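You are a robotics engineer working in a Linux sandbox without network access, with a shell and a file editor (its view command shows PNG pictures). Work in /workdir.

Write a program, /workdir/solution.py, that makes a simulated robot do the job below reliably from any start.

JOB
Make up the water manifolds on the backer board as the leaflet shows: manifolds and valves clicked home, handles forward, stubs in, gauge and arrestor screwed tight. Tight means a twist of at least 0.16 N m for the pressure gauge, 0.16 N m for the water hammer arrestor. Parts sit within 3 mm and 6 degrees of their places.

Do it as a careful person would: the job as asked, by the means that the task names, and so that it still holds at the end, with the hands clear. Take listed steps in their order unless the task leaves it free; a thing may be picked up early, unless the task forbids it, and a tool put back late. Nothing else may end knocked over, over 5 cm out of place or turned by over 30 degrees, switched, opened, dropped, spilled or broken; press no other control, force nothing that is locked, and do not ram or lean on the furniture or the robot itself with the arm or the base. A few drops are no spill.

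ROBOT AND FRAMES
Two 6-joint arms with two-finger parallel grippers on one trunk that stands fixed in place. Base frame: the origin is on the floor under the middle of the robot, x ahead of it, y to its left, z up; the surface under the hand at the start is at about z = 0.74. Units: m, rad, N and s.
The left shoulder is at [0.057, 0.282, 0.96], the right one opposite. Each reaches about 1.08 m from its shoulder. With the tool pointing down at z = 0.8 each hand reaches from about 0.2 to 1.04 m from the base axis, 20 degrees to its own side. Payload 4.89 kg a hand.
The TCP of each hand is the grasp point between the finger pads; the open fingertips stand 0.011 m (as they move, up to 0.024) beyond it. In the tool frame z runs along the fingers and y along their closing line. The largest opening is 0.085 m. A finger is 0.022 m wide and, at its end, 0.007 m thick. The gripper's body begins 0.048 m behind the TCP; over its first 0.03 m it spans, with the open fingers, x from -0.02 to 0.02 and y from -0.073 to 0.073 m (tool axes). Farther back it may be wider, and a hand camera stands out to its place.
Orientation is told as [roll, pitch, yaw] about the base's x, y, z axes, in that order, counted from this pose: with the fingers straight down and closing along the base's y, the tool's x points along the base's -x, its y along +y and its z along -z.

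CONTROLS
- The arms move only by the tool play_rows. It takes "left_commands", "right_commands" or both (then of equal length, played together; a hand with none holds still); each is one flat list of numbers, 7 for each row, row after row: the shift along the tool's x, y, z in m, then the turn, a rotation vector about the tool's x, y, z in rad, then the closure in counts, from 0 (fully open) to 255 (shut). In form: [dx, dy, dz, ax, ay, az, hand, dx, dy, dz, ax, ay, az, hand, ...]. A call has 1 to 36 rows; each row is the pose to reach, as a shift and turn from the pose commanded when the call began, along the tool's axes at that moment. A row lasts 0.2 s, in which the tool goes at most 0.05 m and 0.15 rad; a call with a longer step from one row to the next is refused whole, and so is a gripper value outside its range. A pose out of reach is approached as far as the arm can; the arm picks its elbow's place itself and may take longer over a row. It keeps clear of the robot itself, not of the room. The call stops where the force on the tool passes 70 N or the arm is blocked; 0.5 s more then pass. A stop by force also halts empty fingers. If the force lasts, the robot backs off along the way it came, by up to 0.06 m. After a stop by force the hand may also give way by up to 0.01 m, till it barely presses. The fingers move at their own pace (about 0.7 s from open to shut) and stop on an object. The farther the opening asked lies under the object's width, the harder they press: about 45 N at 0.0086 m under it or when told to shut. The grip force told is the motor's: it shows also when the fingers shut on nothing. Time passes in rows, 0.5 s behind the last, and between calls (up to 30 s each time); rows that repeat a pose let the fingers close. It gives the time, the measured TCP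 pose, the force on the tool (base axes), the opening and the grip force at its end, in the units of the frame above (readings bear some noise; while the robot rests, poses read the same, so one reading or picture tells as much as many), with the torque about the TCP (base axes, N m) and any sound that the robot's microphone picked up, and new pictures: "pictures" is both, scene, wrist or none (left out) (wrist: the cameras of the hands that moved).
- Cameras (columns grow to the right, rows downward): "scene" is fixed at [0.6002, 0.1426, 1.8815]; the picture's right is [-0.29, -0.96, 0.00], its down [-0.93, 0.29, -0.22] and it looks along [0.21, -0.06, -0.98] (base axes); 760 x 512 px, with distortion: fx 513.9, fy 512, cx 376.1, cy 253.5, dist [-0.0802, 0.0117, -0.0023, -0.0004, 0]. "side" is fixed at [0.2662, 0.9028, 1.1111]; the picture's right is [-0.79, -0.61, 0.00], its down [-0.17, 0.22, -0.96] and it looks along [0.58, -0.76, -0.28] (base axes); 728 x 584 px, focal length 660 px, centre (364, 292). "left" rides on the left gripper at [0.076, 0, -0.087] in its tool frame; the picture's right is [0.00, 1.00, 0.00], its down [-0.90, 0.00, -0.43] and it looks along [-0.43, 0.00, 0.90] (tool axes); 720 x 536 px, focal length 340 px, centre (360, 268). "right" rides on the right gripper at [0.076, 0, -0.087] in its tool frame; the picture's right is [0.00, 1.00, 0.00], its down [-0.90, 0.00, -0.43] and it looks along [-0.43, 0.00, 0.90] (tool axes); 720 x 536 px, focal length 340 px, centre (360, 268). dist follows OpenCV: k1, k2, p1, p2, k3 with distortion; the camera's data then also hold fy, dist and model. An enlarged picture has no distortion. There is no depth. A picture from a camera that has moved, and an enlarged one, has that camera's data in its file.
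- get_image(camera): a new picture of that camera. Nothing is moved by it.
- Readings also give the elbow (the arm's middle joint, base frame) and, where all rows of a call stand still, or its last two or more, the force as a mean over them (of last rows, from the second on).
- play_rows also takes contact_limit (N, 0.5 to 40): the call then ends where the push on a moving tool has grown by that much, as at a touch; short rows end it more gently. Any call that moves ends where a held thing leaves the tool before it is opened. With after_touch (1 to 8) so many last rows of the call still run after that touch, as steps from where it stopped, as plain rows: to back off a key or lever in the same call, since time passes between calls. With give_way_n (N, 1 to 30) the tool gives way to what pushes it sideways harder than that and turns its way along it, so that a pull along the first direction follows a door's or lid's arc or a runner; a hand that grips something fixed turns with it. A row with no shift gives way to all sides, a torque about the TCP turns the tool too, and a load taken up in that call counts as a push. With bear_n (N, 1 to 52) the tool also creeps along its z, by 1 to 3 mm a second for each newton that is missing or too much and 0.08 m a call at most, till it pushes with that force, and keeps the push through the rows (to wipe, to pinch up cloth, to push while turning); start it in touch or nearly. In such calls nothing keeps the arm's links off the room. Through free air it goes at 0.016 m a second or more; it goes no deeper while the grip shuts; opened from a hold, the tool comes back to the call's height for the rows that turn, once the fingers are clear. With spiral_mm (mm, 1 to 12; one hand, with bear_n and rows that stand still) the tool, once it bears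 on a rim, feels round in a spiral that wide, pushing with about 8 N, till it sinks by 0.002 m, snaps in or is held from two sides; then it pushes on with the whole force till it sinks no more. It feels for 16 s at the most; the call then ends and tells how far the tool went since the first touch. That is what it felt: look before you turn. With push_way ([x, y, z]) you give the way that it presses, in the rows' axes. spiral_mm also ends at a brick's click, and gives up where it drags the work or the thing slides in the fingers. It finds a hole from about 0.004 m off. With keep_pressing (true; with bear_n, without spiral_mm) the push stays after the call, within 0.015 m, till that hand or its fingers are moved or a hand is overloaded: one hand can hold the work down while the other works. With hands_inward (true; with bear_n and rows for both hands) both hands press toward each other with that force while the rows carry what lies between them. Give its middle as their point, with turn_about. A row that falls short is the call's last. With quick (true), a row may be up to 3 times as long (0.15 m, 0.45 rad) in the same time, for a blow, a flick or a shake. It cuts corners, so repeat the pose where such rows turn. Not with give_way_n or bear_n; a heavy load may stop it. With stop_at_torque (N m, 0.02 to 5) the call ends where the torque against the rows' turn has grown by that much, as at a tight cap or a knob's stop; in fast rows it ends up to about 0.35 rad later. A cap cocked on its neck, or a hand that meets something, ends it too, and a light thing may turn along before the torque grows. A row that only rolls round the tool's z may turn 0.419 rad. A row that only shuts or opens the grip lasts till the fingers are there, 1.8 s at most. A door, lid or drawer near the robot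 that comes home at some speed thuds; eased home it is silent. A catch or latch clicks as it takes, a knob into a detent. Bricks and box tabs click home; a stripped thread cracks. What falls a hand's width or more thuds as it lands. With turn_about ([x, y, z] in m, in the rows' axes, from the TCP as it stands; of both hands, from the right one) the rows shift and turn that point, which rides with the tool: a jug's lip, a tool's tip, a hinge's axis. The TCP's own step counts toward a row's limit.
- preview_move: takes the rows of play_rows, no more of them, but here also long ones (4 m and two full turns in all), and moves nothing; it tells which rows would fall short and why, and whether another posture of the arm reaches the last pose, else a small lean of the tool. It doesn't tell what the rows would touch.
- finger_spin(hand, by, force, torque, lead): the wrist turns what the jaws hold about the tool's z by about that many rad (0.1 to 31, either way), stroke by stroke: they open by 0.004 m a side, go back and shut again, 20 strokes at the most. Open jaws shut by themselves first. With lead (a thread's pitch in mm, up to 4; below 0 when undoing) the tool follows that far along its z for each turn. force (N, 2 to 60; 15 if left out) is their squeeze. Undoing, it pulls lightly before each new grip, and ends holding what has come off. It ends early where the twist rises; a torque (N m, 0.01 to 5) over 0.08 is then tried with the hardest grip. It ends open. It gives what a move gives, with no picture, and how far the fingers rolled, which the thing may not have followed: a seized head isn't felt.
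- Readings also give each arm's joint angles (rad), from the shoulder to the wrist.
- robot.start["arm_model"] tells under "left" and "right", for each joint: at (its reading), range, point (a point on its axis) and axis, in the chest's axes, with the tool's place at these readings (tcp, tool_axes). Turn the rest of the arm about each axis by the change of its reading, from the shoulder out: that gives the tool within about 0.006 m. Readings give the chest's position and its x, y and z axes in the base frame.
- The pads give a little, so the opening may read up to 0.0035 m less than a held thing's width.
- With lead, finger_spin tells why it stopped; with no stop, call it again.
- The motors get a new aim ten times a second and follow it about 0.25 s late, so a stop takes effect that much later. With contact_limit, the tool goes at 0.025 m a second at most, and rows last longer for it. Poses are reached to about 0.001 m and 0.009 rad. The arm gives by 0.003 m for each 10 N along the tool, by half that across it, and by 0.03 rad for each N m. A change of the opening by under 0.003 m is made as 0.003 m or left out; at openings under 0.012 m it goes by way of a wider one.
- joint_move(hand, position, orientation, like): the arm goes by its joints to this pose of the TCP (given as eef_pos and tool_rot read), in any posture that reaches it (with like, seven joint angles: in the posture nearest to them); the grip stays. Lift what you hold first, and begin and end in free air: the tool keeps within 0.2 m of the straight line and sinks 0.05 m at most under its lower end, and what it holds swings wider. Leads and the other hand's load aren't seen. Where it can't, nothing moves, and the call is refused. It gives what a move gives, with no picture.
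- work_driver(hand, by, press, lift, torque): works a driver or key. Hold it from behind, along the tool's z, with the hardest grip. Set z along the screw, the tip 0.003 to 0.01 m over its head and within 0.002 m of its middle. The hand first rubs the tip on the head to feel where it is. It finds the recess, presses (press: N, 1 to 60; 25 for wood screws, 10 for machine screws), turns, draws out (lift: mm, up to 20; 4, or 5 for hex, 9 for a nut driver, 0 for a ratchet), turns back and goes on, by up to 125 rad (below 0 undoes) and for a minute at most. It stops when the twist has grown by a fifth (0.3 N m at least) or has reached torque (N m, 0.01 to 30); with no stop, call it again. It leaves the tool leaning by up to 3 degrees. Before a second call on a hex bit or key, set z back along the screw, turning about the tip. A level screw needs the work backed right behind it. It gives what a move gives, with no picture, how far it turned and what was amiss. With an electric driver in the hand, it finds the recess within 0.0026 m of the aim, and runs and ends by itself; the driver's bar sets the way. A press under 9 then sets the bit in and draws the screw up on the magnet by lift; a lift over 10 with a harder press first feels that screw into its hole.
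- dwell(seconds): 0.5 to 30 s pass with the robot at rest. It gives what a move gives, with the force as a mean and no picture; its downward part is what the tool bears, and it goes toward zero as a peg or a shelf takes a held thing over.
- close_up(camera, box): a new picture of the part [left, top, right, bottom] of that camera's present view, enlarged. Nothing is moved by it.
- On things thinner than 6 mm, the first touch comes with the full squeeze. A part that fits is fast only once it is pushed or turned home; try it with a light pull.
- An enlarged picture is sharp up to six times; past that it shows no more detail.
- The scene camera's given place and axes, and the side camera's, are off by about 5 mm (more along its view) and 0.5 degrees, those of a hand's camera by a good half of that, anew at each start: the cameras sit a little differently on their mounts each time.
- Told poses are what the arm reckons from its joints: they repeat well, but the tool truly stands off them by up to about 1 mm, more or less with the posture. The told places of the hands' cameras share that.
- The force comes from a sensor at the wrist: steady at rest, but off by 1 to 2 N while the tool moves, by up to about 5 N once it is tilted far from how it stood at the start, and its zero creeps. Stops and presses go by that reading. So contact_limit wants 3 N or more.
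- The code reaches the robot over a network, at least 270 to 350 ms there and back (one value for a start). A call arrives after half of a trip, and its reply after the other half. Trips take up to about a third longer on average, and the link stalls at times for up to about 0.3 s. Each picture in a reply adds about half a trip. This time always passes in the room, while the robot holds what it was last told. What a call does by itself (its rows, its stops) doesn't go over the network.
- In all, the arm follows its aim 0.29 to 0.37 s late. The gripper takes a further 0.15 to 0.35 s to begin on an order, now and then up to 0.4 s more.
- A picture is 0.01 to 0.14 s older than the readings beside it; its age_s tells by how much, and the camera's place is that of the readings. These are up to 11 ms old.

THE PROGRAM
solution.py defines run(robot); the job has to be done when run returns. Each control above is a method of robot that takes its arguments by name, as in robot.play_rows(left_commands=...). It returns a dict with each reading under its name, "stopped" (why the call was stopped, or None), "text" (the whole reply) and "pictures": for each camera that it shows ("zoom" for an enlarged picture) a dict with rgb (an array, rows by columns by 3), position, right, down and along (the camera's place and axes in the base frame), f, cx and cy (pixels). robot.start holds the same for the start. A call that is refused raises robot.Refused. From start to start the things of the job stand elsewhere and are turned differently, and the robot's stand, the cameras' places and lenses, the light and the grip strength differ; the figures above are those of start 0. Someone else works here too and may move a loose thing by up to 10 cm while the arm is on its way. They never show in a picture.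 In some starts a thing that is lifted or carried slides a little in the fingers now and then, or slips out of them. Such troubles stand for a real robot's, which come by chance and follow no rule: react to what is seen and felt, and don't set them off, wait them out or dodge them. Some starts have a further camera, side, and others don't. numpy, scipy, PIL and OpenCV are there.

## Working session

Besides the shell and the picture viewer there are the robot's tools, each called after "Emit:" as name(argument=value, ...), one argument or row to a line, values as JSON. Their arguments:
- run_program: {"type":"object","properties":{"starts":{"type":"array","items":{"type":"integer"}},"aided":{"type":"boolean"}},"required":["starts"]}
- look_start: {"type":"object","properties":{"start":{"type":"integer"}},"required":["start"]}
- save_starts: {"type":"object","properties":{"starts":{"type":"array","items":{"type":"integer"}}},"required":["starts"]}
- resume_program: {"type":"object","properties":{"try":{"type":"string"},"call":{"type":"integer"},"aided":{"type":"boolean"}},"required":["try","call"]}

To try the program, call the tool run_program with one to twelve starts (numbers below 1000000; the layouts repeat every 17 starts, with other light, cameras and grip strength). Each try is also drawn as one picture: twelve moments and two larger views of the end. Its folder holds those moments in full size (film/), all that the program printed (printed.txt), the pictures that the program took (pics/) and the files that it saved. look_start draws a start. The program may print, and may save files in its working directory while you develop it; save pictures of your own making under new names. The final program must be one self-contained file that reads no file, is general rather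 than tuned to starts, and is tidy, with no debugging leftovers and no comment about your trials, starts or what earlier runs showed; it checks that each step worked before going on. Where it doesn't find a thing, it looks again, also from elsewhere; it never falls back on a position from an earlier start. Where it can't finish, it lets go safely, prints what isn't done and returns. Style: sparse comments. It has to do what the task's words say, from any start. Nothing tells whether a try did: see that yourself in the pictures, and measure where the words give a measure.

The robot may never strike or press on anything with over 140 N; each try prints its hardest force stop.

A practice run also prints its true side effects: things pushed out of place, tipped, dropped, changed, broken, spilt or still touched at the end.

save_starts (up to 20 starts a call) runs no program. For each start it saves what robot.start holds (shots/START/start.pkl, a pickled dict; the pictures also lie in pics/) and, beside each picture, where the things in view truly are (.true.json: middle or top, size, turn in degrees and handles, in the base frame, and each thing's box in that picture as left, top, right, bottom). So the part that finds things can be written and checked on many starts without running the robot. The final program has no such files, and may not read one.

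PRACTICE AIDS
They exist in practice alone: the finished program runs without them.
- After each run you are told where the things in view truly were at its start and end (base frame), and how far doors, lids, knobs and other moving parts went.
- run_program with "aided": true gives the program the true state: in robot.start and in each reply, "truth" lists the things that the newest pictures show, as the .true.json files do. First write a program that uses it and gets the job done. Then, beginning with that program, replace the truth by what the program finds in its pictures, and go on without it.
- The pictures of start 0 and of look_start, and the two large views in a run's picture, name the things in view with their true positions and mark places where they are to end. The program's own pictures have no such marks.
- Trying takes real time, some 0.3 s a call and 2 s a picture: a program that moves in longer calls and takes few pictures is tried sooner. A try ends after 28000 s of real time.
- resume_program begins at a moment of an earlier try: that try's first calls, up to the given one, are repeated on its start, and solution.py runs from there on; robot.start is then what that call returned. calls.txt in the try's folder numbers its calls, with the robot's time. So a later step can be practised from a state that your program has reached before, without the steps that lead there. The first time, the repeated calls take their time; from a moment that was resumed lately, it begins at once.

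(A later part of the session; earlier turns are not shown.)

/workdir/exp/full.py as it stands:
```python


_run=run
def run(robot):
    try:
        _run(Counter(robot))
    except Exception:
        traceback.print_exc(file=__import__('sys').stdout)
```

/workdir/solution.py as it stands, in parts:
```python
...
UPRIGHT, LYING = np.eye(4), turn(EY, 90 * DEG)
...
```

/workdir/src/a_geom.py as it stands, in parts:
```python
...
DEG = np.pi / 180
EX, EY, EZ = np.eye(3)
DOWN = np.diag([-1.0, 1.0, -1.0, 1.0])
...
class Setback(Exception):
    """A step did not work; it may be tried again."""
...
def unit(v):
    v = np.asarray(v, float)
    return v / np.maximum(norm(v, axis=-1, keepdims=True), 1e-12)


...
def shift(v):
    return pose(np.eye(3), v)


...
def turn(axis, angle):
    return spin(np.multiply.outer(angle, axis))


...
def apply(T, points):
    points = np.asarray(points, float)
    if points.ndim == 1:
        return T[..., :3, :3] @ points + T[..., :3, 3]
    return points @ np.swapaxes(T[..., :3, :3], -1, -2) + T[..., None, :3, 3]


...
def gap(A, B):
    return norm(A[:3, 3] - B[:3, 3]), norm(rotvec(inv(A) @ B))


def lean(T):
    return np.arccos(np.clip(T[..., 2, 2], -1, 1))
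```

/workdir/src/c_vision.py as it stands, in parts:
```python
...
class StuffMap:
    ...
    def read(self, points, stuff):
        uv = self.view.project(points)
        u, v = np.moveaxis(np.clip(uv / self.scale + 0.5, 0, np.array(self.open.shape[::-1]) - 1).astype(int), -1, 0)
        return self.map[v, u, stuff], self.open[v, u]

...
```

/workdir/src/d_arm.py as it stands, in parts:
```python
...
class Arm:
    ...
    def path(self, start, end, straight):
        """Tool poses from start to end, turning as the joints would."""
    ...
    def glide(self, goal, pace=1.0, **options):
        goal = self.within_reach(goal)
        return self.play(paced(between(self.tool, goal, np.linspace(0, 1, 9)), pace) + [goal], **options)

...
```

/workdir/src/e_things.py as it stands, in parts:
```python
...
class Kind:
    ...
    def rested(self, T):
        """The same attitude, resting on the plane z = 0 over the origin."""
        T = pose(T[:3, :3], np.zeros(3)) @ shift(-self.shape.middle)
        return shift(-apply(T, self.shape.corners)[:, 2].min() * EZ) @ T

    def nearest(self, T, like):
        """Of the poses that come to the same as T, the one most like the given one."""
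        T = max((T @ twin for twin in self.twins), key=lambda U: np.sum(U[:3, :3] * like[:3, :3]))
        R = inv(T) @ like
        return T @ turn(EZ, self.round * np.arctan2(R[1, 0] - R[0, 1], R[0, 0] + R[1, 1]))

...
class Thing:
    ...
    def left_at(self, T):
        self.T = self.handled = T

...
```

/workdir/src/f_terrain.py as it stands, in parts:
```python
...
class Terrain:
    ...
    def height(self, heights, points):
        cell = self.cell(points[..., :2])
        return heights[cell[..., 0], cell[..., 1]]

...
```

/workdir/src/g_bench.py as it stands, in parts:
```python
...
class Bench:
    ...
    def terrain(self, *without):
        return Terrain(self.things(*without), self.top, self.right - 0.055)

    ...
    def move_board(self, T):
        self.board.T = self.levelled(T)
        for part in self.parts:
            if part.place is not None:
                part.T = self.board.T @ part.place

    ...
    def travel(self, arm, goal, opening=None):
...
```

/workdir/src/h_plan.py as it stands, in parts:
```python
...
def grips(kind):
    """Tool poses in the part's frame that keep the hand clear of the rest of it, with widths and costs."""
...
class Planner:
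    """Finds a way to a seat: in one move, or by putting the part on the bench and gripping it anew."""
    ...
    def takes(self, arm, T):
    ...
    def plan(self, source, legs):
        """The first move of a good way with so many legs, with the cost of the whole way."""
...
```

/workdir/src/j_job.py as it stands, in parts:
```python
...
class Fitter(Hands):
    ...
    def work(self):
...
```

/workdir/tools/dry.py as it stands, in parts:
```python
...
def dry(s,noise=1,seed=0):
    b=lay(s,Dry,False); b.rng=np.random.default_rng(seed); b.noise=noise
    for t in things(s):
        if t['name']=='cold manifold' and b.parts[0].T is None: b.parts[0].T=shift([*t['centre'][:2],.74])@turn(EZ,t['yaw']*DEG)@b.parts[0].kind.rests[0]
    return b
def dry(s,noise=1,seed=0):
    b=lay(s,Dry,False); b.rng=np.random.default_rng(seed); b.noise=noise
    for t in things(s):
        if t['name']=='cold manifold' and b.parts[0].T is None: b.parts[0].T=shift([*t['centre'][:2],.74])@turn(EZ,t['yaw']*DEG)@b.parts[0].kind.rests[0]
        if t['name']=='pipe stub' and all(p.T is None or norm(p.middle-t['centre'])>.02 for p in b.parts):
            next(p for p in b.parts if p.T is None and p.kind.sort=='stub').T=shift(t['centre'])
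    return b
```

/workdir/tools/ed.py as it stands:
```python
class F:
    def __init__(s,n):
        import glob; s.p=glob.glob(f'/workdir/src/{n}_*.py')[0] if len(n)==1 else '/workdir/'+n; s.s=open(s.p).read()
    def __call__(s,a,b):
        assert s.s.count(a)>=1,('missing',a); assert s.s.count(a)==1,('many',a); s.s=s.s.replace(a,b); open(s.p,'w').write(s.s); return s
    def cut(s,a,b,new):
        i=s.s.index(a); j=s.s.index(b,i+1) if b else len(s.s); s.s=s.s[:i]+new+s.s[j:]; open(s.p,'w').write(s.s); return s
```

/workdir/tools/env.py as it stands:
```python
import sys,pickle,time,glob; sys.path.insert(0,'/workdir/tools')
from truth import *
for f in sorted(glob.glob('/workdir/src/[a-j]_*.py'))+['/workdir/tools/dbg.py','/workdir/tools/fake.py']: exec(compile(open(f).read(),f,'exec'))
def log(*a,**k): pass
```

```bash
cd /workdir; export OMP_NUM_THREADS=1; python - <<'E'
import sys; sys.path.insert(0,'tools')
from ed import F
g=F('g')
g('''        if gap(arm.tool, arm.home)[0] > 0.02:
            self.travel(arm, arm.home)
''','''        for _ in range(5):
            if gap(arm.tool, arm.home)[0] < 0.02:
                return
            try:
                return self.travel(arm, arm.home)
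            except Blocked:
                way = unit(unit((arm.home - arm.tool)[:3, 3]) + EZ)
                arm.glide(shift(0.04 * way) @ arm.tool, contact_limit=8)
        raise Setback(f'the {arm.name} hand cannot get clear')
''')
g("raise Setback(f'there is no free way","raise Blocked(f'there is no free way")
g("raise Setback(f'the {arm.name} hand did not get there","raise Blocked(f'the {arm.name} hand did not get there")
a=F('a')
a('''class Lost(Setback):''','''class Blocked(Setback):
    """A hand cannot get to where it is wanted."""


class Lost(Setback):''')
d=F('d')
d('JOINT_HIGH = np.array([1.6,','JOINT_HIGH = np.array([0.98,')
E
cat > tmp/t21.py <<'E'
exec(open('tools/dry.py').read())
np.set_printoptions(precision=2,suppress=True,linewidth=200)
def log(*a,**k):
    global out
    if a[0]=='move': out+=f" {a[1].split()[-1][:3]}{a[2][0].upper()}{a[3]:.1f}"+('!' if isinstance(a[-1],str) else '')
    if a[0]=='SETBACK': out+=f' <<{str(a[1])[:40]}>>'
seed=int(sys.argv[1]); rng=np.random.default_rng(seed)
for case in sys.argv[2:]:
  for rep in range(6):
    s=int(rng.integers(17)); b=dry(s); b.tints={'left':1}
    k={'m':1,'a':2,'g':3,'v':6,'s':13}[case[0]]
    for seat,part in zip(b.seats[:k],b.parts): seat.part=part; part.place=seat.place; seat.done=True
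    b.move_board(b.board.T); part=b.parts[k]; kind=part.kind
    R={'d':DOWN,'l':LYING@turn(EZ,rng.uniform(0,1.5)),'t':turn(EY,62*DEG)}[case[1]]
    while True:
        part.left_at(shift([rng.uniform(b.front+.05,.92),rng.uniform(-.45,.5),b.top])@turn(EZ,rng.uniform(0,7))@kind.rested(R))
        ter=b.terrain(part)
        if ter.height(ter.fine,apply(part.T,part.shape.skin)).max()<b.top+.01: break
    b.seats=b.seats[:k+1]; out=f'{case} {s} {part.middle}'; t=time.time(); b.work()
    print('OK  ' if b.seats[k].done else 'FAIL',f'{time.time()-t:.0f}s',out[:230],flush=True)
E
(timeout 570 python tmp/t21.py 0 gd gl gt  > tmp/a.txt 2>&1 &  timeout 570 python tmp/t21.py 1 vd vl sl ad al > tmp/b.txt 2>&1; wait); cat tmp/a.txt tmp/b.txt | tail -50
```

```text
OK   4s gd 14 [ 0.61 -0.43  0.76] gauR12.0 gauR5.5 gauR0.6!
OK   4s gd 10 [0.75 0.24 0.76] gauL10.7 gauL4.4 gauL0.0!
FAIL 9s gd 9 [0.49 0.36 0.76] <<no pressure gauge is found that the hand>> <<no pressure gauge is found that the hand>> <<no pressure gauge is found that the hand>>
OK   4s gd 15 [0.61 0.37 0.76] gauL11.3 gauL4.4 gauL0.0!
OK   3s gd 1 [0.92 0.48 0.76] gauL10.7 gauL4.5 gauL0.1!
OK   4s gd 5 [0.81 0.05 0.76] gauR13.9 gauR5.9 gauR0.0!
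OK   3s gl 7 [ 0.76 -0.37  0.76] gauR13.5 gauR4.6 gauR0.0!
OK   3s gl 8 [ 0.83 -0.23  0.76] gauR12.0 gauL5.0 gauR0.0!
OK   3s gl 9 [ 0.78 -0.26  0.76] gauR7.6 gauR5.6 gauL0.0!
OK   2s gl 6 [0.7  0.46 0.76] gauL4.5 gauR0.2!
OK   3s gl 0 [0.92 0.45 0.76] gauL9.5 gauL4.4 gauL0.0!
OK   2s gl 7 [0.89 0.47 0.76] gauL4.4 gauL0.1!
OK   2s gt 2 [ 0.9  -0.31  0.76] gauR4.8 gauR0.0!
OK   2s gt 14 [0.86 0.43 0.76] gauL3.3 gauL0.0!
OK   2s gt 7 [ 0.89 -0.41  0.76] gauR3.5 gauR0.0!
OK   2s gt 9 [0.82 0.04 0.76] gauL4.8 gauR0.2!
OK   2s gt 4 [ 0.61 -0.12  0.76] gauR3.3 gauR0.0!
OK   2s gt 1 [ 0.78 -0.2   0.76] gauR3.3 gauR0.0!
OK   3s vd 8 [0.55 0.45 0.77] valL5.6 valL0.1!
OK   3s vd 8 [ 0.85 -0.06  0.77] valL5.5 valL0.1!
OK   3s vd 1 [ 0.72 -0.26  0.77] valL5.7 valL0.1!
OK   8s vd 0 [ 0.72 -0.3   0.77] valL8.9 valL6.5 valL0.1!
OK   6s vd 7 [0.76 0.29 0.77] valL8.2 valL5.7 valL0.1!
OK   3s vd 8 [ 0.75 -0.2   0.77] valL5.5 valL0.1!
OK   5s vl 9 [ 0.81 -0.31  0.76] valL8.5 valL5.9 valL0.3!
OK   3s vl 8 [ 0.83 -0.27  0.76] valR5.5 valR0.1!
OK   3s vl 6 [0.86 0.37 0.75] valL5.6 valL0.1!
OK   3s vl 3 [ 0.72 -0.44  0.76] valL5.6 valL0.1!
OK   3s vl 4 [0.85 0.47 0.76] valL5.1 valL0.0!
OK   4s vl 12 [0.61 0.19 0.76] valL8.0 valL5.5 valL0.1!
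FAIL 4s sl 16 [ 0.77 -0.22  0.75] <<no cold stub is found that the hands can>> <<no cold stub is found that the hands can>> <<no cold stub is found that the hands can>>
FAIL 6s sl 14 [ 0.6  -0.2   0.75] <<no cold stub is found that the hands can>> <<no cold stub is found that the hands can>> <<no cold stub is found that the hands can>>
FAIL 5s sl 10 [0.65 0.24 0.75] <<no cold stub is found that the hands can>> <<no cold stub is found that the hands can>> <<no cold stub is found that the hands can>>
FAIL 4s sl 1 [0.88 0.15 0.75] <<no cold stub is found that the hands can>> <<no cold stub is found that the hands can>> <<no cold stub is found that the hands can>>
OK   4s sl 4 [0.65 0.5  0.75] stuL7.7 stuL0.7!
FAIL 5s sl 5 [ 0.8  -0.33  0.75] <<no cold stub is found that the hands can>> <<no cold stub is found that the hands can>> <<no cold stub is found that the hands can>>
FAIL 9s ad 1 [ 0.71 -0.35  0.78] <<no water hammer arrestor is found that t>> <<no water hammer arrestor is found that t>> <<no water hammer arrestor is found that t>>
OK   4s ad 7 [0.91 0.29 0.78] arrL9.9 arrL4.9 arrL0.0!
FAIL 10s ad 11 [0.89 0.21 0.78] <<no water hammer arrestor is found that t>> <<no water hammer arrestor is found that t>> <<no water hammer arrestor is found that t>>
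OK   4s ad 12 [0.76 0.3  0.78] arrL10.4 arrL5.1 arrL0.0!
OK   5s ad 15 [0.6  0.47 0.78] arrL9.6 arrL4.8 arrL0.0!
OK   8s ad 13 [ 0.87 -0.33  0.78] arrR12.1 arrR7.2 arrR0.0!
OK   3s al 11 [0.91 0.14 0.75] arrL5.0 arrL0.0!
OK   3s al 3 [0.7  0.49 0.75] arrL4.9 arrL0.0!
OK   3s al 13 [0.6  0.02 0.75] arrR5.2 arrL0.1!
OK   3s al 6 [ 0.88 -0.43  0.75] arrR9.1 arrR6.3 arrR0.0!
OK   3s al 7 [ 0.5  -0.03  0.75] arrR8.7 arrR6.1 arrR0.0!
OK   8s al 16 [0.61 0.29 0.75] valL1.2 arrL6.7 arrL0.0!
```

```bash
cd /workdir; export OMP_NUM_THREADS=1; cat > tmp/t22.py <<'E'
exec(open('tools/dry.py').read())
np.set_printoptions(precision=2,suppress=True,linewidth=200)
b=dry(10); k=13
for seat,part in zip(b.seats[:k],b.parts): seat.part=part; part.place=seat.place; seat.done=True
b.move_board(b.board.T); part=b.parts[k]; kind=part.kind
for yaw in (0,1,2):
  for roll in (0,.13):
    part.left_at(shift([.7,.35,b.top])@turn(EZ,yaw)@kind.rested(LYING@turn(EZ,roll)))
    P=Planner(b,part,b.board.T@b.seats[k].place)
    c=P.takes(b.arms[0],part.T); tools=grips(kind)[0]; ok=c<np.inf
    print(yaw,roll,[a.name for a in P.finishers],ok.sum(),np.unique((lean(part.T@tools[ok]@DOWN)/DEG).round()),np.unique((np.arccos(abs(tools[ok][:,2,2]))/DEG).round()),c.min(), P.plan(part.T,2) is not None)
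E
python tmp/t22.py
```

```text
0 0 ['left', 'right'] 10 [ 0. 15. 30.] [60. 75. 90.] 0.6510222023321748 True
0 0.13 ['left', 'right'] 8 [ 7.  8. 17.] [75. 90.] 2.443784957494378 False
1 0 ['left', 'right'] 20 [ 0. 15. 30.] [60. 75. 90.] 0.6894682788304483 True
1 0.13 ['left', 'right'] 16 [ 7.  8. 17.] [75. 90.] 2.4779988808818554 False
2 0 ['left', 'right'] 20 [ 0. 15. 30.] [60. 75. 90.] 0.7062513151586529 True
2 0.13 ['left', 'right'] 16 [ 7.  8. 17.] [75. 90.] 2.4955157086818724 False
```

```bash
cd /workdir; export OMP_NUM_THREADS=1; python - <<'E'
import sys; sys.path.insert(0,'tools')
from ed import F
e=F('e')
e('''        if self.handled is not None:
            self.left_at(self.kind.nearest(T, self.handled))
        else:
            self.T = T @ self.kind.twins[-1] if T[2, 0] < -0.5 else T
''','''        if self.handled is not None:
            T = self.kind.nearest(T, self.handled)
        elif T[2, 0] < -0.5:
            T = T @ self.kind.twins[-1]
        if self.kind.round and abs(T[2, 2]) < 0.95:
            T = T @ turn(EZ, np.arctan2(T[2, 1], T[2, 0]))
        self.T, self.handled = T, None if self.handled is None else T
''')
E
sed -i 's/part.left_at(shift(\[rng\(.*\)$/part.left_at(shift([rng\1; part.seen_at(part.T)/' tmp/t21.py
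(timeout 570 python tmp/t21.py 2 sl sl > tmp/a.txt 2>&1 &  timeout 570 python tmp/t21.py 1 gl al > tmp/b.txt 2>&1; wait); cat tmp/a.txt tmp/b.txt | cut -c1-150; ./mk exp/full.py
```

```text
OK   3s sl 14 [ 0.86 -0.36  0.75] stuR8.5 stuR0.7!
OK   6s sl 4 [0.73 0.19 0.75] stuL10.0 stuL7.5 stuL0.7!
OK   4s sl 3 [ 0.67 -0.26  0.75] stuR7.3 stuR0.0!
OK   7s sl 10 [0.85 0.16 0.75] stuL10.3 stuL7.8 stuL0.0!
OK   4s sl 10 [ 0.86 -0.03  0.75] stuR10.1 stuR7.2 stuR0.0!
OK   5s sl 8 [0.85 0.02 0.75] stuR9.9 stuL7.2 stuL0.0!
OK   4s sl 10 [0.74 0.28 0.75] stuL6.8 stuL0.0!
OK   6s sl 5 [ 0.58 -0.43  0.75] stuR11.2 stuR7.2 stuR0.0!
OK   9s sl 6 [0.9  0.26 0.75] stuL10.3 stuL7.7 stuR0.8!
OK   4s sl 1 [0.76 0.47 0.75] stuL6.9 stuL0.0!
OK   6s sl 1 [ 0.6  -0.17  0.75] stuR11.1 stuR7.2 stuR0.0!
OK   5s sl 11 [ 0.86 -0.35  0.75] stuR9.7 stuR7.1 stuR0.0!
OK   3s gl 8 [ 0.73 -0.42  0.76] gauR7.8 gauL5.0 gauR0.0!
OK   3s gl 8 [0.9  0.24 0.76] gauL8.2 gauL5.6 gauL0.0!
OK   2s gl 15 [0.91 0.04 0.76] gauL4.6 gauR0.0!
OK   3s gl 4 [0.6  0.05 0.76] gauR6.2 gauR0.8!
OK   2s gl 6 [0.86 0.11 0.76] gauR5.2 gauR0.0!
OK   2s gl 1 [0.64 0.33 0.76] gauL5.3 gauR0.0!
OK   4s al 12 [ 0.86 -0.27  0.75] arrR9.7 arrR5.8 arrR0.0!
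OK   2s al 13 [0.83 0.34 0.75] arrL4.9 arrL0.1!
OK   3s al 7 [0.84 0.47 0.75] arrL4.9 arrL0.0!
OK   3s al 3 [ 0.89 -0.05  0.75] arrL7.2 arrR0.0!
OK   2s al 15 [0.89 0.34 0.75] arrL4.8 arrL0.0!
OK   2s al 0 [0.71 0.28 0.75] arrL5.9 arrL1.1!
```

Emit:
run_program(
  starts=[5],
)

```text
start 5: the program ran to its end; ended at 1456 s after 621 calls; force stops 0; side effects: none; picture: runs/017_start5/film.png
truly, at the start (base frame, m): backer board middle [0.696, 0.043, 0.76], turned -90.0 degrees; pipe stub middle [0.574, -0.227, 0.797], turned 165.0 degrees; pipe stub middle [0.612, -0.294, 0.797], turned 165.0 degrees; pipe stub middle [0.546, -0.333, 0.797], turned 165.0 degrees; pipe stub middle [0.626, -0.241, 0.797], turned 165.0 degrees; pipe stub middle [0.56, -0.28, 0.797], turned 165.0 degrees; pipe stub middle [0.598, -0.347, 0.797], turned 165.0 degrees; cold manifold middle [0.831, 0.079, 0.768], turned 87.0 degrees; cold shutoff valve middle [0.682, 0.487, 0.755], turned -15.0 degrees; cold shutoff valve middle [0.646, 0.365, 0.755], turned 136.0 degrees; cold shutoff valve middle [0.547, 0.134, 0.755], turned 102.0 degrees; cold shutoff valve middle [0.544, 0.265, 0.755], turned 155.0 degrees; pressure gauge middle [0.914, 0.089, 0.761], turned -175.0 degrees; hot manifold middle [0.999, -0.341, 0.753], turned 41.0 degrees; hot shutoff valve middle [0.782, 0.325, 0.755], turned -40.0 degrees; hot shutoff valve middle [0.916, 0.222, 0.755], turned 176.0 degrees
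truly, at the end (base frame, m): backer board middle [0.696, 0.046, 0.76], turned -90.0 degrees; pipe stub middle [0.746, 0.051, 0.889], turned -164.0 degrees; pipe stub middle [0.745, 0.105, 0.889], turned -169.0 degrees; pipe stub middle [0.546, -0.333, 0.797], turned 165.0 degrees; pipe stub middle [0.746, 0.16, 0.889], turned -162.0 degrees; pipe stub middle [0.646, 0.106, 0.889], turned -159.0 degrees; pipe stub middle [0.646, 0.161, 0.889], turned -159.0 degrees; cold manifold middle [0.746, 0.057, 0.794], turned -90.0 degrees; cold shutoff valve middle [0.747, 0.433, 0.759], turned -94.0 degrees; cold shutoff valve middle [0.738, 0.105, 0.833], turned -90.0 degrees; cold shutoff valve middle [0.738, 0.05, 0.833], turned -90.0 degrees; cold shutoff valve middle [0.739, 0.161, 0.833], turned -92.0 degrees; pressure gauge middle [0.745, -0.079, 0.822], turned 171.0 degrees; hot manifold middle [0.646, 0.112, 0.794], turned -90.0 degrees; hot shutoff valve middle [0.639, 0.161, 0.833], turned -91.0 degrees; hot shutoff valve middle [0.639, 0.105, 0.833], turned -85.0 degrees
 move cold stub right 0.1337 0.5934 [ 611.28 -293.97  797.04] final 
1292 sight cold stub 0.9857 [-1.15  0.21 -0.06] 0.1529 [109]
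1299 grip 15.7 [0.34 0.71 0.22] 
1306 in hand cold stub 0.9698 [-0.77  0.13  0.23] [ 0.25 -0.21 -0.  ] [110]
1306 host cold valve 0.8253 [-1.58 -1.77 -0.04] [ 0.02  0.01 -0.11] [111]
1308 in hand cold stub 0.9759 [-0.05  0.07  0.12] [-0.05  0.07  0.  ] [112]
1308 host cold valve 0.8636 [-1.92 -1.81 -0.04] [ 0.03  0.01 -0.11] [113]
1311 over [ 0.49 -0.08 27.72] 
1320 entered [-0.11 -0.68 -0.58] [-0.83 -0.86 12.55] 
1327 SEATED cold stub 0.9933 [ 0.16  0.03 -0.71] [ 0.46 -0.27 -0.  ] [114]
1327 move cold stub right 0.02147 0.6539 [ 572.74 -227.39  797.  ] final 
1333 sight cold stub 0.996 [ 0.28  0.63 -0.06] 0.3526 [115]
1340 grip 15.1 [ 0.72  0.86 -0.03] 
1347 in hand cold stub 0.9879 [-0.03 -0.48  0.41] [ 0.14  0.86 -0.  ] [116]
1347 host cold valve 0.825 [-1.96 -1.54 -0.02] [ 0.01  0.01 -0.08] [117]
1349 in hand cold stub 0.994 [-0.1  -0.01  0.14] [ 0.03  0.1  -0.  ] [118]
1349 host cold valve 0.8133 [-1.9  -1.73 -0.05] [ 0.01  0.   -0.07] [119]
1351 over [-0.17  0.56 27.7 ] 
1360 entered [-0.17  0.26 -0.9 ] [-0.87 -0.65 12.14] 
1368 SEATED cold stub 0.9923 [ 0.55  1.08 -1.19] [ 0.05 -0.38  0.  ] [120]
1368 move hot stub right 0.1382 0.785 [ 596.42 -347.46  797.01] final 
1374 sight hot stub 1 [ 0.1   0.73 -0.02] 0.6867 [121]
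1382 grip 15.7 [0.48 0.49 0.35] 
1390 in hand hot stub 0.9879 [-0.05 -0.18 -0.02] [ 0.08 -0.01 -0.  ] [122]
1390 host hot valve 0.9774 [-1.49 -1.36  0.01] [-0.01 -0.   -0.03] [123]
1392 in hand hot stub 0.9879 [ 0.01  0.01 -0.01] [-0.05 -0.01 -0.  ] [124]
1392 host hot valve 0.992 [-1.69 -1.45  0.05] [-0.02 -0.   -0.01] [125]
1394 over [-0.37 -1.13 28.52] 
1403 entered [-0.17 -0.73  0.02] [-1.35 -0.63 13.31] 
1410 SEATED hot stub 1 [ 0.03 -0.18 -0.13] [ 0.16 -0.29 -0.  ] [126]
1410 move hot stub right 0.1008 0.691 [ 558.52 -280.57  797.01] final 
1415 sight hot stub 1 [ 0.12  0.66 -0.07] 0.44 [127]
1424 grip 15.7 [0.02 0.78 0.02] 
1431 in hand hot stub 0.9759 [ 0.7   0.72 -0.79] [0.4  0.32 0.  ] [128]
1431 host hot valve 0.9716 [-1.87 -1.79  0.04] [ 0.03  0.02 -0.14] [129]
1433 in hand hot stub 0.9879 [-0.    0.03  0.  ] [-0.07  0.01  0.  ] [130]
1433 host hot valve 0.9674 [-1.97 -1.95  0.01] [ 0.05  0.02 -0.09] [131]
1435 over [ 0.84 -0.52 28.72] 
1444 entered [ 0.74 -0.32  0.52] [-0.54 -0.83 13.35] 
1451 SEATED hot stub 0.9947 [ 0.69 -0.03  0.2 ] [ 0.23 -0.04  0.  ] [132]
Not done: cold valve, cold stub
```

```bash
cd /workdir; grep -vE "^[0-9]+ (host|over|grip|in hand)" runs/017_start5/printed.txt | cut -c1-210 | head -190
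```

```text
6 spot cold manifold 1 ([818.21 -61.01 739.63] 0.6958) 
6 spot hot manifold 1 ([ 906.94 -375.22  751.85] 0.8834) 
6 spot cold valve 4 ([531.68 273.9  753.43] 0.8964) ([636.05 375.88 753.44] 0.8951) ([540.16 146.32 753.43] 0.8238) ([684.53 491.24 753.49] 0.786) 
6 spot hot valve 2 ([783.33 325.08 753.54] 0.9268) ([904.84 226.12 753.48] 0.7803) 
6 spot water hammer arrestor 1 ([928.51 350.66 754.09] 0.9151) 
6 spot pressure gauge 1 ([909.03  92.06 740.09] 0.7657) 
6 spot cold stub 4 ([ 567.74 -222.67  797.  ] 0.8583) ([ 539.45 -328.54  796.98] 0.8525) ([ 606.11 -289.34  797.04] 0.8519) ([ 620.53 -236.29  796.97] 0.8306) 
6 spot hot stub 2 ([ 591.12 -342.8   797.01] 0.8784) ([ 553.38 -275.8   797.01] 0.8558) 
6 survey [] [] [1]
48 calibrate left [697.05  44.24 740.15] [ 1.53 -0.82  0.33] [ 0.04 -0.06  0.17] [0.93 0.91 0.93 0.92 0.89] 
74 calibrate right [694.89  43.35 739.95] [ 1.25  1.37 -3.33] [0.33 0.06 0.35] [0.89 0.89 0.92 0.88 0.87] 
74 move cold manifold left 0.4098 1.663 [831.17  78.59 767.93] final 
86 sight cold manifold 0.8104 [ 0.48  2.08 -0.17] 1.596 [2]
118 entered [ 0.2  -0.4   1.05] [-1.99  1.07 12.24] 
   > play_rows ['heard: snap']
121 bear 24 [ 0.1  -0.4  -0.05] [-4.09  2.56 22.12] 
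130 SEATED cold manifold 0.8496 [-0.62  1.41 -1.22] [-0.43  0.48  0.17] [7]
130 move hot manifold right 9.678 0.6711 [ 997.61 -341.29  752.94] [ 710.27 -306.13  753.1 ] 
141 sight hot manifold 0.7388 [ 0.4   0.51 -0.1 ] 0.879 [8]
161 stand -2.252 [-0.1  0.5  1.1] 
166 sight hot manifold 0.8122 [-0.32 -0.56 -0.17] 0.2416 [10]
166 move hot manifold right 6.993 30.1 [ 792.68 -263.56  752.93] [ 707.03 -379.97  740.  ] 
172 sight hot manifold 0.8225 [-0.47  0.32 -0.59] 0.5781 [11]
   > play_rows ['stopped in row 11 (right hand): the held thing left the tool; the commanded pose is now the measured one']
187 SETBACK the hot manifold slipped out 
192 spot hot manifold 1 ([ 672.35 -297.96  751.87] 0.7878) 
192 survey ['hot manifold'] [] [12]
192 move hot manifold right 9.26 0.7251 [ 765.62 -295.88  753.03] [ 709.87 -180.27  753.1 ] 
204 sight hot manifold 0.8472 [ 0.01  0.31 -0.59] 1.009 [13]
226 stand 0.1663 [-0.2  0.   1.5] 
231 sight hot manifold 0.8861 [-0.17  0.15 -0.68] 0.5069 [15]
231 move hot manifold right 7.065 30.41 [ 752.83 -262.85  752.42] [ 707.03 -299.97  740.  ] 
237 sight hot manifold 0.8523 [ 0.24 -0.28 -0.51] 0.8392 [16]
259 stand 0.2242 [ 0.1 -0.5  0.4] 
264 sight hot manifold 0.8344 [ 0.28  0.06 -0.09] 0.5909 [18]
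264 move hot manifold right 0.2419 0.5127 [ 793.28 -322.94  767.91] final 
270 sight hot manifold 0.8229 [ 0.22  0.18 -1.  ] 0.5077 [19]
299 entered [0.64 0.12 0.64] [-3.34 -1.88 12.5 ] 
   > play_rows ['heard: snap']
302 bear 24 [ 0.34 -0.38 -0.46] [-5.95 -4.47 22.32] 
310 SEATED hot manifold 0.8292 [-0.34  0.39 -0.26] [-0.24  0.16 -0.08] [24]
310 move water hammer arrestor left 4.834 30.07 [894.8  327.13 754.03] [813. 457. 740.] 
321 sight water hammer arrestor 0.7555 [2.63 1.92 0.5 ] 0.3168 [25]
342 stand -0.5042 [-0.3  0.3  1.9] 
347 sight water hammer arrestor 0.9455 [-0.08 -0.31 -0.26] 0.5456 [27]
347 move water hammer arrestor left 0.02168 0.5456 [812.92 456.69 781.89] final 
352 sight water hammer arrestor 0.8488 [ 0.77  1.53 -0.16] 0.3044 [28]
379 entered [-0.21  0.57 10.57] [-1.05  0.26  6.65] 
   > play_rows ['the left tool went since the first touch: [0.0011, -0.001, -0.0064]', 'stopped in row 3 (left hand): it sank and bears again, or is held from two sides; the commanded pose is now the measured o
384 spiral [ 0.99 -0.53  3.97] [-1.27 -0.03  7.05] 
   > finger_spin ['fingers rolled: 16.005', 'strokes: 7']
   > finger_spin ['fingers rolled: 4.468', 'strokes: 4', 'stopped: the twist at the wrist rose to the torque asked for']
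480 screwed 21.9 20.47 the twist at the wrist rose to the torque asked for  
484 SEATED water hammer arrestor 0.9716 [ 0.37 -1.45 -1.68] [-0.06 -0.07  0.  ] [33]
484 move pressure gauge left 1.219 0.1861 [913.3   88.18 761.09] final 
491 sight pressure gauge 0.9525 [2.23 1.84 0.54] 0.08098 [34]
   > play_rows ['stopped in row 1 (left hand): the held thing left the tool; the commanded pose is now the measured one']
504 SETBACK the pressure gauge slipped out 
509 spot pressure gauge 1 
509 spot pressure gauge 1 ([880.01  94.81 750.07] 0.8267) 
509 survey ['pressure gauge'] [] [35]
509 move pressure gauge right 3.839 22.65 [865.45 106.87 759.22] [ 793. -243.  740.] 
530 sight pressure gauge 0.9261 [-0.59 -0.03  0.13] 0.6926 [36]
558 stand 0.1042 [ 1.  -0.1  0.4] 
563 sight pressure gauge 0.9451 [0.39 1.01 0.44] 0.04067 [38]
563 move pressure gauge right 0.006323 0.04067 [ 793.39 -241.99  761.44] final 
569 sight pressure gauge 0.9507 [-0.88 -1.23 -0.11] 0.151 [39]
593 entered [-0.4  -0.56  5.53] [-1.68 -0.91  7.96] 
   > finger_spin ['fingers rolled: 16.005', 'strokes: 7']
   > finger_spin ['fingers rolled: 2.775', 'strokes: 4', 'stopped: the twist at the wrist rose to the torque asked for']
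688 screwed 19.29 18.78 the twist at the wrist rose to the torque asked for  
693 SEATED pressure gauge 0.9488 [-0.31 -0.14 -0.15] [-0.06  0.05  0.  ] [44]
693 move cold valve left 5.568 30.36 [542.21 266.09 754.55] [819.5  453.25 772.05] 
706 sight cold valve 0.8988 [2.96 0.29 0.22] 0.8798 [45]
730 stand 0.963 [-0.3 -0.1  0.2] 
735 sight cold valve 0.8977 [0.58 1.08 1.28] 0.7603 [47]
735 move cold valve left 0.05865 0.7112 [813.58 458.08 773.33] final 
741 sight cold valve 0.8667 [-1.34 -1.83 -0.12] 0.73 [48]
766 entered [ 0.46 -0.14  6.23] [-2.55  0.55  9.29] 
   > play_rows ['heard: snap']
769 bear 24 [0.66 0.16 0.43] [-2.87  1.34 19.  ] 
777 SEATED cold valve 0.8337 [0.06 0.21 1.11] [-0.07  1.44 -1.21] [53]
777 move cold valve left 5.747 30.68 [644.94 366.24 754.54] [649.25 363.5  772.05] 
783 sight cold valve 0.7775 [2.06 0.93 0.65] 0.7156 [54]
805 stand 1.181 [-1.4 -0.3  0.7] 
810 sight cold valve 0.9064 [2.13 1.49 0.7 ] 21.66 [56]
810 move cold valve left 0.1101 0.2907 [655.13 358.49 772.75] final 
816 sight cold valve 0.8683 [ 1.11  0.44 -0.03] 0.2104 [57]
846 entered [-0.06 -0.1   7.25] [-1.7   1.07  8.2 ] 
849 bear 24 [ 1.14 -1.2   5.25] [-3.87  1.84 20.35] 
   > play_rows ['heard: snap']
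852 bear 31 [ 1.14 -1.    0.65] [-5.05  2.26 26.75] 
860 SEATED cold valve 0.8444 [ 0.6 -0.4  1. ] [1.41 1.48 0.26] [62]
860 move cold valve left 5.522 30.65 [680.55 488.7  754.55] [699.5  433.25 772.05] 
868 sight cold valve 0.9038 [ 0.99 -1.25  0.18] 0.436 [63]
889 stand 0.5369 [-0.5  0.3  1.3] 
894 sight cold valve 0.9154 [1.8  0.53 1.26] 0.7858 [65]
894 move cold valve left 0.06763 0.7712 [694.8  437.53 773.31] final 
899 sight cold valve 0.8678 [-1.73 -1.81 -0.2 ] 0.8678 [66]
   > play_rows ['stopped in row 5 (left hand): the held thing left the tool; the commanded pose is now the measured one']
910 SETBACK the cold valve slipped out 
915 spot cold valve 1 ([746.47 431.58 753.42] 0.6308) 
915 spot cold valve 1 ([745.66 432.86 749.81] 0.7679) 
915 survey ['cold valve'] [] [67]
915 move cold valve left 6.365 30.68 [545.73 134.25 754.48] [654.94 344.24 772.05] 
933 sight cold valve 0.8447 [3.66 0.99 0.65] 0.4972 [68]
956 stand 1.106 [0.1 0.3 1.5] 
961 sight cold valve 0.882 [ 2.51 -0.47  0.3 ] 21.64 [70]
961 move cold valve left 0.06767 0.2439 [655.51 336.53 772.35] final 
966 sight cold valve 0.8872 [ 0.89 -0.27  0.16] 0.1918 [71]
993 entered [ 0.11 -0.46  6.32] [-1.69  1.17  9.34] 
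   > play_rows ['heard: snap']
996 bear 24 [-0.09 -0.56  0.52] [-3.85  1.51 19.71] 
1005 SEATED cold valve 0.8005 [ 0.11 -0.38  0.9 ] [0.67 0.34 0.09] [76]
1005 SETBACK no cold valve is found that the hands can take 
1011 survey [] [] [77]
1011 SETBACK no cold valve is found that the hands can take 
1011 survey [] [] [78]
1011 SETBACK no cold valve is found that the hands can take 
1011 survey [] [] [79]
1011 move hot valve left 5.652 30.7 [781.28 325.69 754.62] [658.3  331.7  772.05] 
1037 sight hot valve 0.8933 [ 0.86 -0.03  0.32] 0.1249 [80]
1058 stand 0.8313 [ 0.  -0.5  1.6] 
1062 sight hot valve 0.9216 [1.34 0.44 1.26] 0.6021 [82]
1062 move hot valve left 0.06386 0.5969 [654.34 337.44 773.31] final 
1067 sight hot valve 0.8037 [-1.89 -1.21 -0.31] 0.7139 [83]
1092 entered [ 0.5  -0.46  5.88] [-1.84 -0.27  8.07] 
1095 bear 24 [ 0.5  -0.26  4.48] [-4.23  0.62 20.51] 
   > play_rows ['heard: snap']
1098 bear 31 [ 0.4  -0.46 -0.02] [-6.17  2.31 26.6 ] 
1107 SEATED hot valve 0.8611 [ 0.29 -0.75  0.47] [-0.46  0.19 -0.19] [88]
1107 move hot valve left 5.768 31.38 [916.1  221.68 754.55] [651.06 344.24 772.05] 
1111 sight hot valve 0.8058 [0.62 1.8  0.12] 0.3646 [89]
1133 stand 0.5203 [ 0.6 -0.3  2.1] 
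1138 sight hot valve 0.9211 [0.99 0.99 0.46] 14.65 [91]
1138 move hot valve left 0.09171 0.3173 [653.99 337.99 772.51] final 
1143 sight hot valve 0.9066 [ 1.19  0.6  -0.07] 0.2725 [92]
   > play_rows ['stopped in row 5 (left hand): the held thing left the tool; the commanded pose is now the measured one']
1155 SETBACK the hot valve slipped out 
1159 spot hot valve 1 ([650.92 349.56 772.05] 0.8129) 
1159 survey ['hot valve'] [] [93]
1159 move hot valve left 0.09005 0.4667 [654.09 342.77 772.02] final 
1170 sight hot valve 0.9096 [1.54 0.35 0.34] 0.636 [94]
1198 entered [ 0.5  -0.9   6.51] [0.26 0.81 7.99] 
1201 bear 24 [ 0.9  -1.4   5.01] [-1.24  0.9  20.31] 
   > play_rows ['heard: snap']
1204 bear 31 [ 1.1  -1.8  -0.59] [-2.19  0.4  25.99] 
1212 SEATED hot valve 0.8795 [ 0.74 -1.93  0.32] [1.4  0.58 5.65] [99]
1216 SEATED hot valve 0.8694 [ 0.47 -1.5   1.65] [1.19 0.45 5.27] [100]
1235 SEATED hot valve 0.8292 [ 0.56 -1.54  0.68] [1.22 0.19 5.14] [101]
1239 SEATED hot valve 0.8685 [ 0.39 -1.31  1.53] [1.13 0.03 5.1 ] [102]
1239 move cold stub left 0.2531 0.5572 [ 625.56 -240.89  796.97] final 
1247 sight cold stub 0.9943 [ 2.08  0.07 -0.03] 0.5162 [103]
1275 entered [ 0.04 -0.29 -0.53] [-0.44  0.24 11.02] 
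1283 SEATED cold stub 0.9981 [ 0.73 -0.54 -0.68] [-0.06 -0.61 -0.  ] [108]
1283 move cold stub right 0.1337 0.5934 [ 611.28 -293.97  797.04] final 
1292 sight cold stub 0.9857 [-1.15  0.21 -0.06] 0.1529 [109]
1320 entered [-0.11 -0.68 -0.58] [-0.83 -0.86 12.55] 
1327 SEATED cold stub 0.9933 [ 0.16  0.03 -0.71] [ 0.46 -0.27 -0.  ] [114]
1327 move cold stub right 0.02147 0.6539 [ 572.74 -227.39  797.  ] final 
1333 sight cold stub 0.996 [ 0.28  0.63 -0.06] 0.3526 [115]
1360 entered [-0.17  0.26 -0.9 ] [-0.87 -0.65 12.14] 
1368 SEATED cold stub 0.9923 [ 0.55  1.08 -1.19] [ 0.05 -0.38  0.  ] [120]
1368 move hot stub right 0.1382 0.785 [ 596.42 -347.46  797.01] final 
1374 sight hot stub 1 [ 0.1   0.73 -0.02] 0.6867 [121]
1403 entered [-0.17 -0.73  0.02] [-1.35 -0.63 13.31] 
1410 SEATED hot stub 1 [ 0.03 -0.18 -0.13] [ 0.16 -0.29 -0.  ] [126]
1410 move hot stub right 0.1008 0.691 [ 558.52 -280.57  797.01] final 
1415 sight hot stub 1 [ 0.12  0.66 -0.07] 0.44 [127]
1444 entered [ 0.74 -0.32  0.52] [-0.54 -0.83 13.35] 
1451 SEATED hot stub 0.9947 [ 0.69 -0.03  0.2 ] [ 0.23 -0.04  0.  ] [132]
Not done: cold valve, cold stub
```

View /workdir/runs/017_start5/film.png

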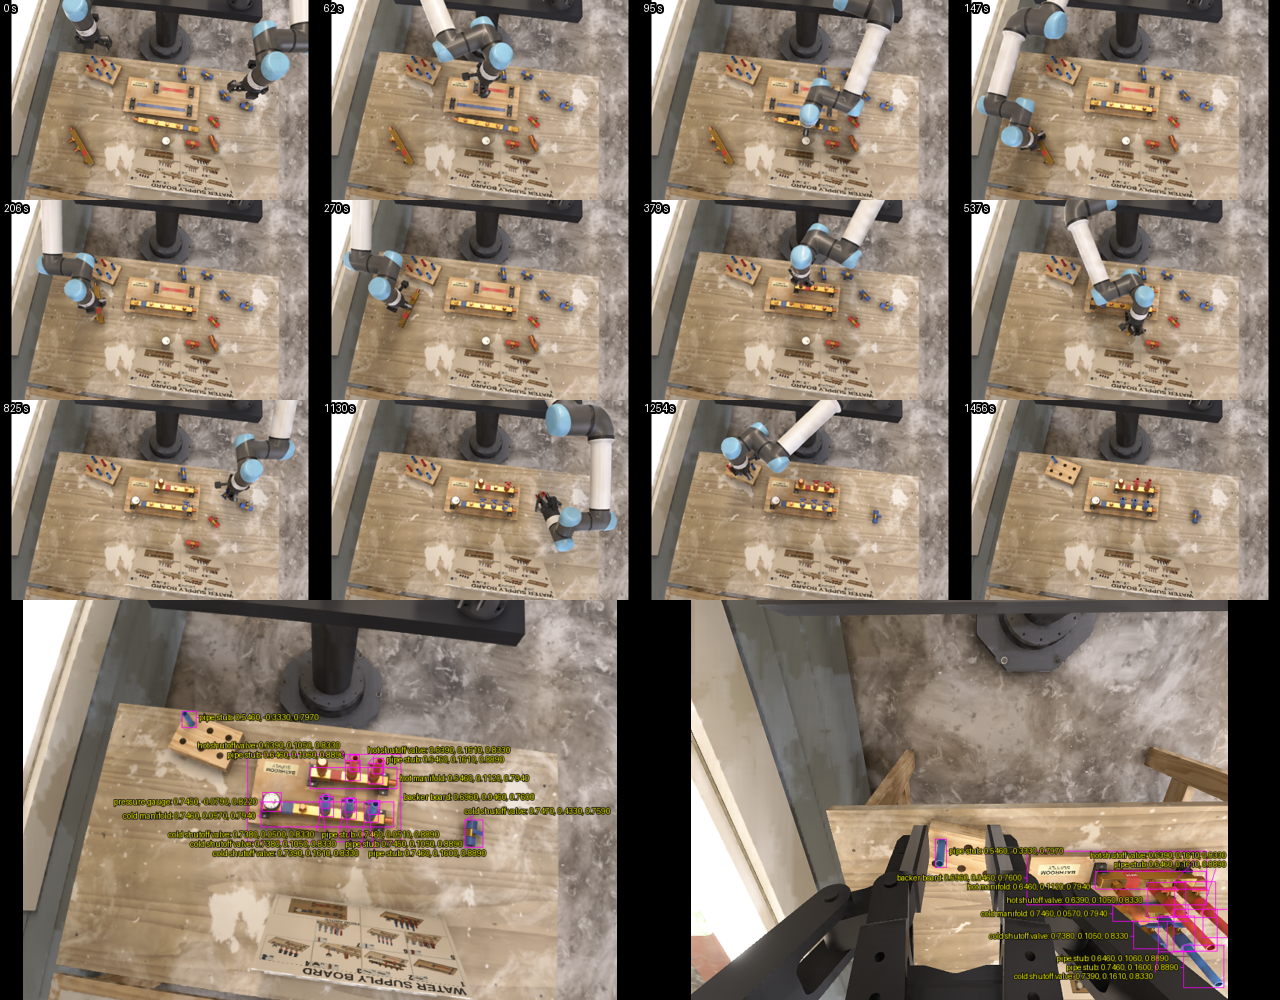

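```bash
cd /workdir; ls -l --time-style=full-iso solution.py runs/017_start5/{v001.jpg,v050.jpg,v132.jpg,film.png} | cut -c30-; grep -E "^(11[6-9][0-9]|12[0-3][0-9]) " runs/017_start5/printed.txt | cut -c1-200; grep -E "in hand .* valve" runs/017_start5/printed.txt | cut -c1-120; awk '$1>=505 && $1<=535' runs/017_start5/calls.txt | cut -c1-200 | head -40
```

```text
217 1970-01-01 00:00:00.000000000 +0000 runs/017_start5/film.png
810 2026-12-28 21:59:23.888174531 +0000 runs/017_start5/v001.jpg
258 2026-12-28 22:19:27.690850453 +0000 runs/017_start5/v050.jpg
120 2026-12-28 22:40:00.516165578 +0000 runs/017_start5/v132.jpg
166 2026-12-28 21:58:01.196171043 +0000 solution.py
1170 sight hot valve 0.9096 [1.54 0.35 0.34] 0.636 [94]
1177 grip 26 [-0.18 -0.12  1.57] 
1186 in hand hot valve 0.87 [0.33 0.65 0.09] [ 0.11 -0.07 -0.27] [95]
1186 host hot manifold 0.8423 [ 1.18 -0.39  0.42] [ 0.58 -0.22  0.93] [96]
1189 in hand hot valve 0.9046 [ 0.04 -0.01 -0.05] [ 0.01  0.01 -0.09] [97]
1189 host hot manifold 0.8736 [-0.3  -0.99  0.  ] [ 0.  -0.   0.2] [98]
1191 over [ 0.1  -0.9  27.91] 
1198 entered [ 0.5  -0.9   6.51] [0.26 0.81 7.99] 
1201 bear 24 [ 0.9  -1.4   5.01] [-1.24  0.9  20.31] 
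1204 bear 31 [ 1.1  -1.8  -0.59] [-2.19  0.4  25.99] 
1212 SEATED hot valve 0.8795 [ 0.74 -1.93  0.32] [1.4  0.58 5.65] [99]
1216 SEATED hot valve 0.8694 [ 0.47 -1.5   1.65] [1.19 0.45 5.27] [100]
1235 SEATED hot valve 0.8292 [ 0.56 -1.54  0.68] [1.22 0.19 5.14] [101]
1239 SEATED hot valve 0.8685 [ 0.39 -1.31  1.53] [1.13 0.03 5.1 ] [102]
1239 move cold stub left 0.2531 0.5572 [ 625.56 -240.89  796.97] final 
725 in hand cold valve 0.9261 [-0.77 -0.01 -0.66] [-0.87 -0.16 -0.64] [46]
755 in hand cold valve 0.8597 [-0.45  0.28  0.6 ] [ 0.09 -0.39 -0.33] [49]
757 in hand cold valve 0.8806 [ 0.11  0.07 -0.1 ] [-0.06  0.12  0.33] [51]
799 in hand cold valve 0.8791 [ 3.14 -0.15  1.64] [-13.74   0.21   8.12] [55]
835 in hand cold valve 0.8754 [-0.03  0.88  0.03] [-0.08 -0.05 -0.15] [58]
837 in hand cold valve 0.8895 [-0.01  0.03  0.03] [0.   0.03 0.07] [60]
883 in hand cold valve 0.9006 [-0.05  0.73 -0.26] [-1.05 -0.32 -1.15] [64]
949 in hand cold valve 0.8583 [2.63 0.2  1.02] [-16.87   0.29   9.47] [69]
982 in hand cold valve 0.8842 [-0.08  0.37  0.59] [ 0.01 -0.63 -4.61] [72]
984 in hand cold valve 0.8756 [ 0.01 -0.02 -0.04] [ 0.01 -0.02 -0.05] [74]
1052 in hand hot valve 0.8981 [-0.44  0.67 -0.16] [-1.03  0.57 -0.53] [81]
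1081 in hand hot valve 0.9228 [-0.59 -0.17  0.77] [-0.09 -0.06  0.29] [84]
1083 in hand hot valve 0.9131 [-0.04  0.    0.05] [0.01 0.02 0.11] [86]
1128 in hand hot valve 0.9931 [ 0.44  0.57 -0.04] [-0.6  -0.01  0.36] [90]
1186 in hand hot valve 0.87 [0.33 0.65 0.09] [ 0.11 -0.07 -0.27] [95]
1189 in hand hot valve 0.9046 [ 0.04 -0.01 -0.05] [ 0.01  0.01 -0.09] [97]
505 1212.9 s close_up
506 1216.1 s play_rows
507 1216.4 s close_up
508 1219.7 s play_rows
509 1221.3 s play_rows
510 1224.3 s play_rows
511 1226.1 s play_rows
512 1227.2 s play_rows
513 1230.2 s play_rows
514 1231.8 s play_rows
515 1233.0 s play_rows
516 1235.1 s play_rows
517 1235.5 s close_up
518 1238.8 s play_rows
519 1239.2 s close_up
520 1246.6 s play_rows
521 1247.1 s close_up
522 1248.9 s play_rows
523 1251.8 s play_rows
524 1253.6 s play_rows
525 1254.7 s play_rows
526 1256.8 s play_rows
527 1262.0 s play_rows
528 1262.3 s close_up
529 1264.1 s play_rows
530 1264.4 s close_up
531 1266.3 s play_rows
532 1272.3 s play_rows
533 1275.3 s play_rows
534 1276.6 s play_rows
535 1278.0 s play_rows
```

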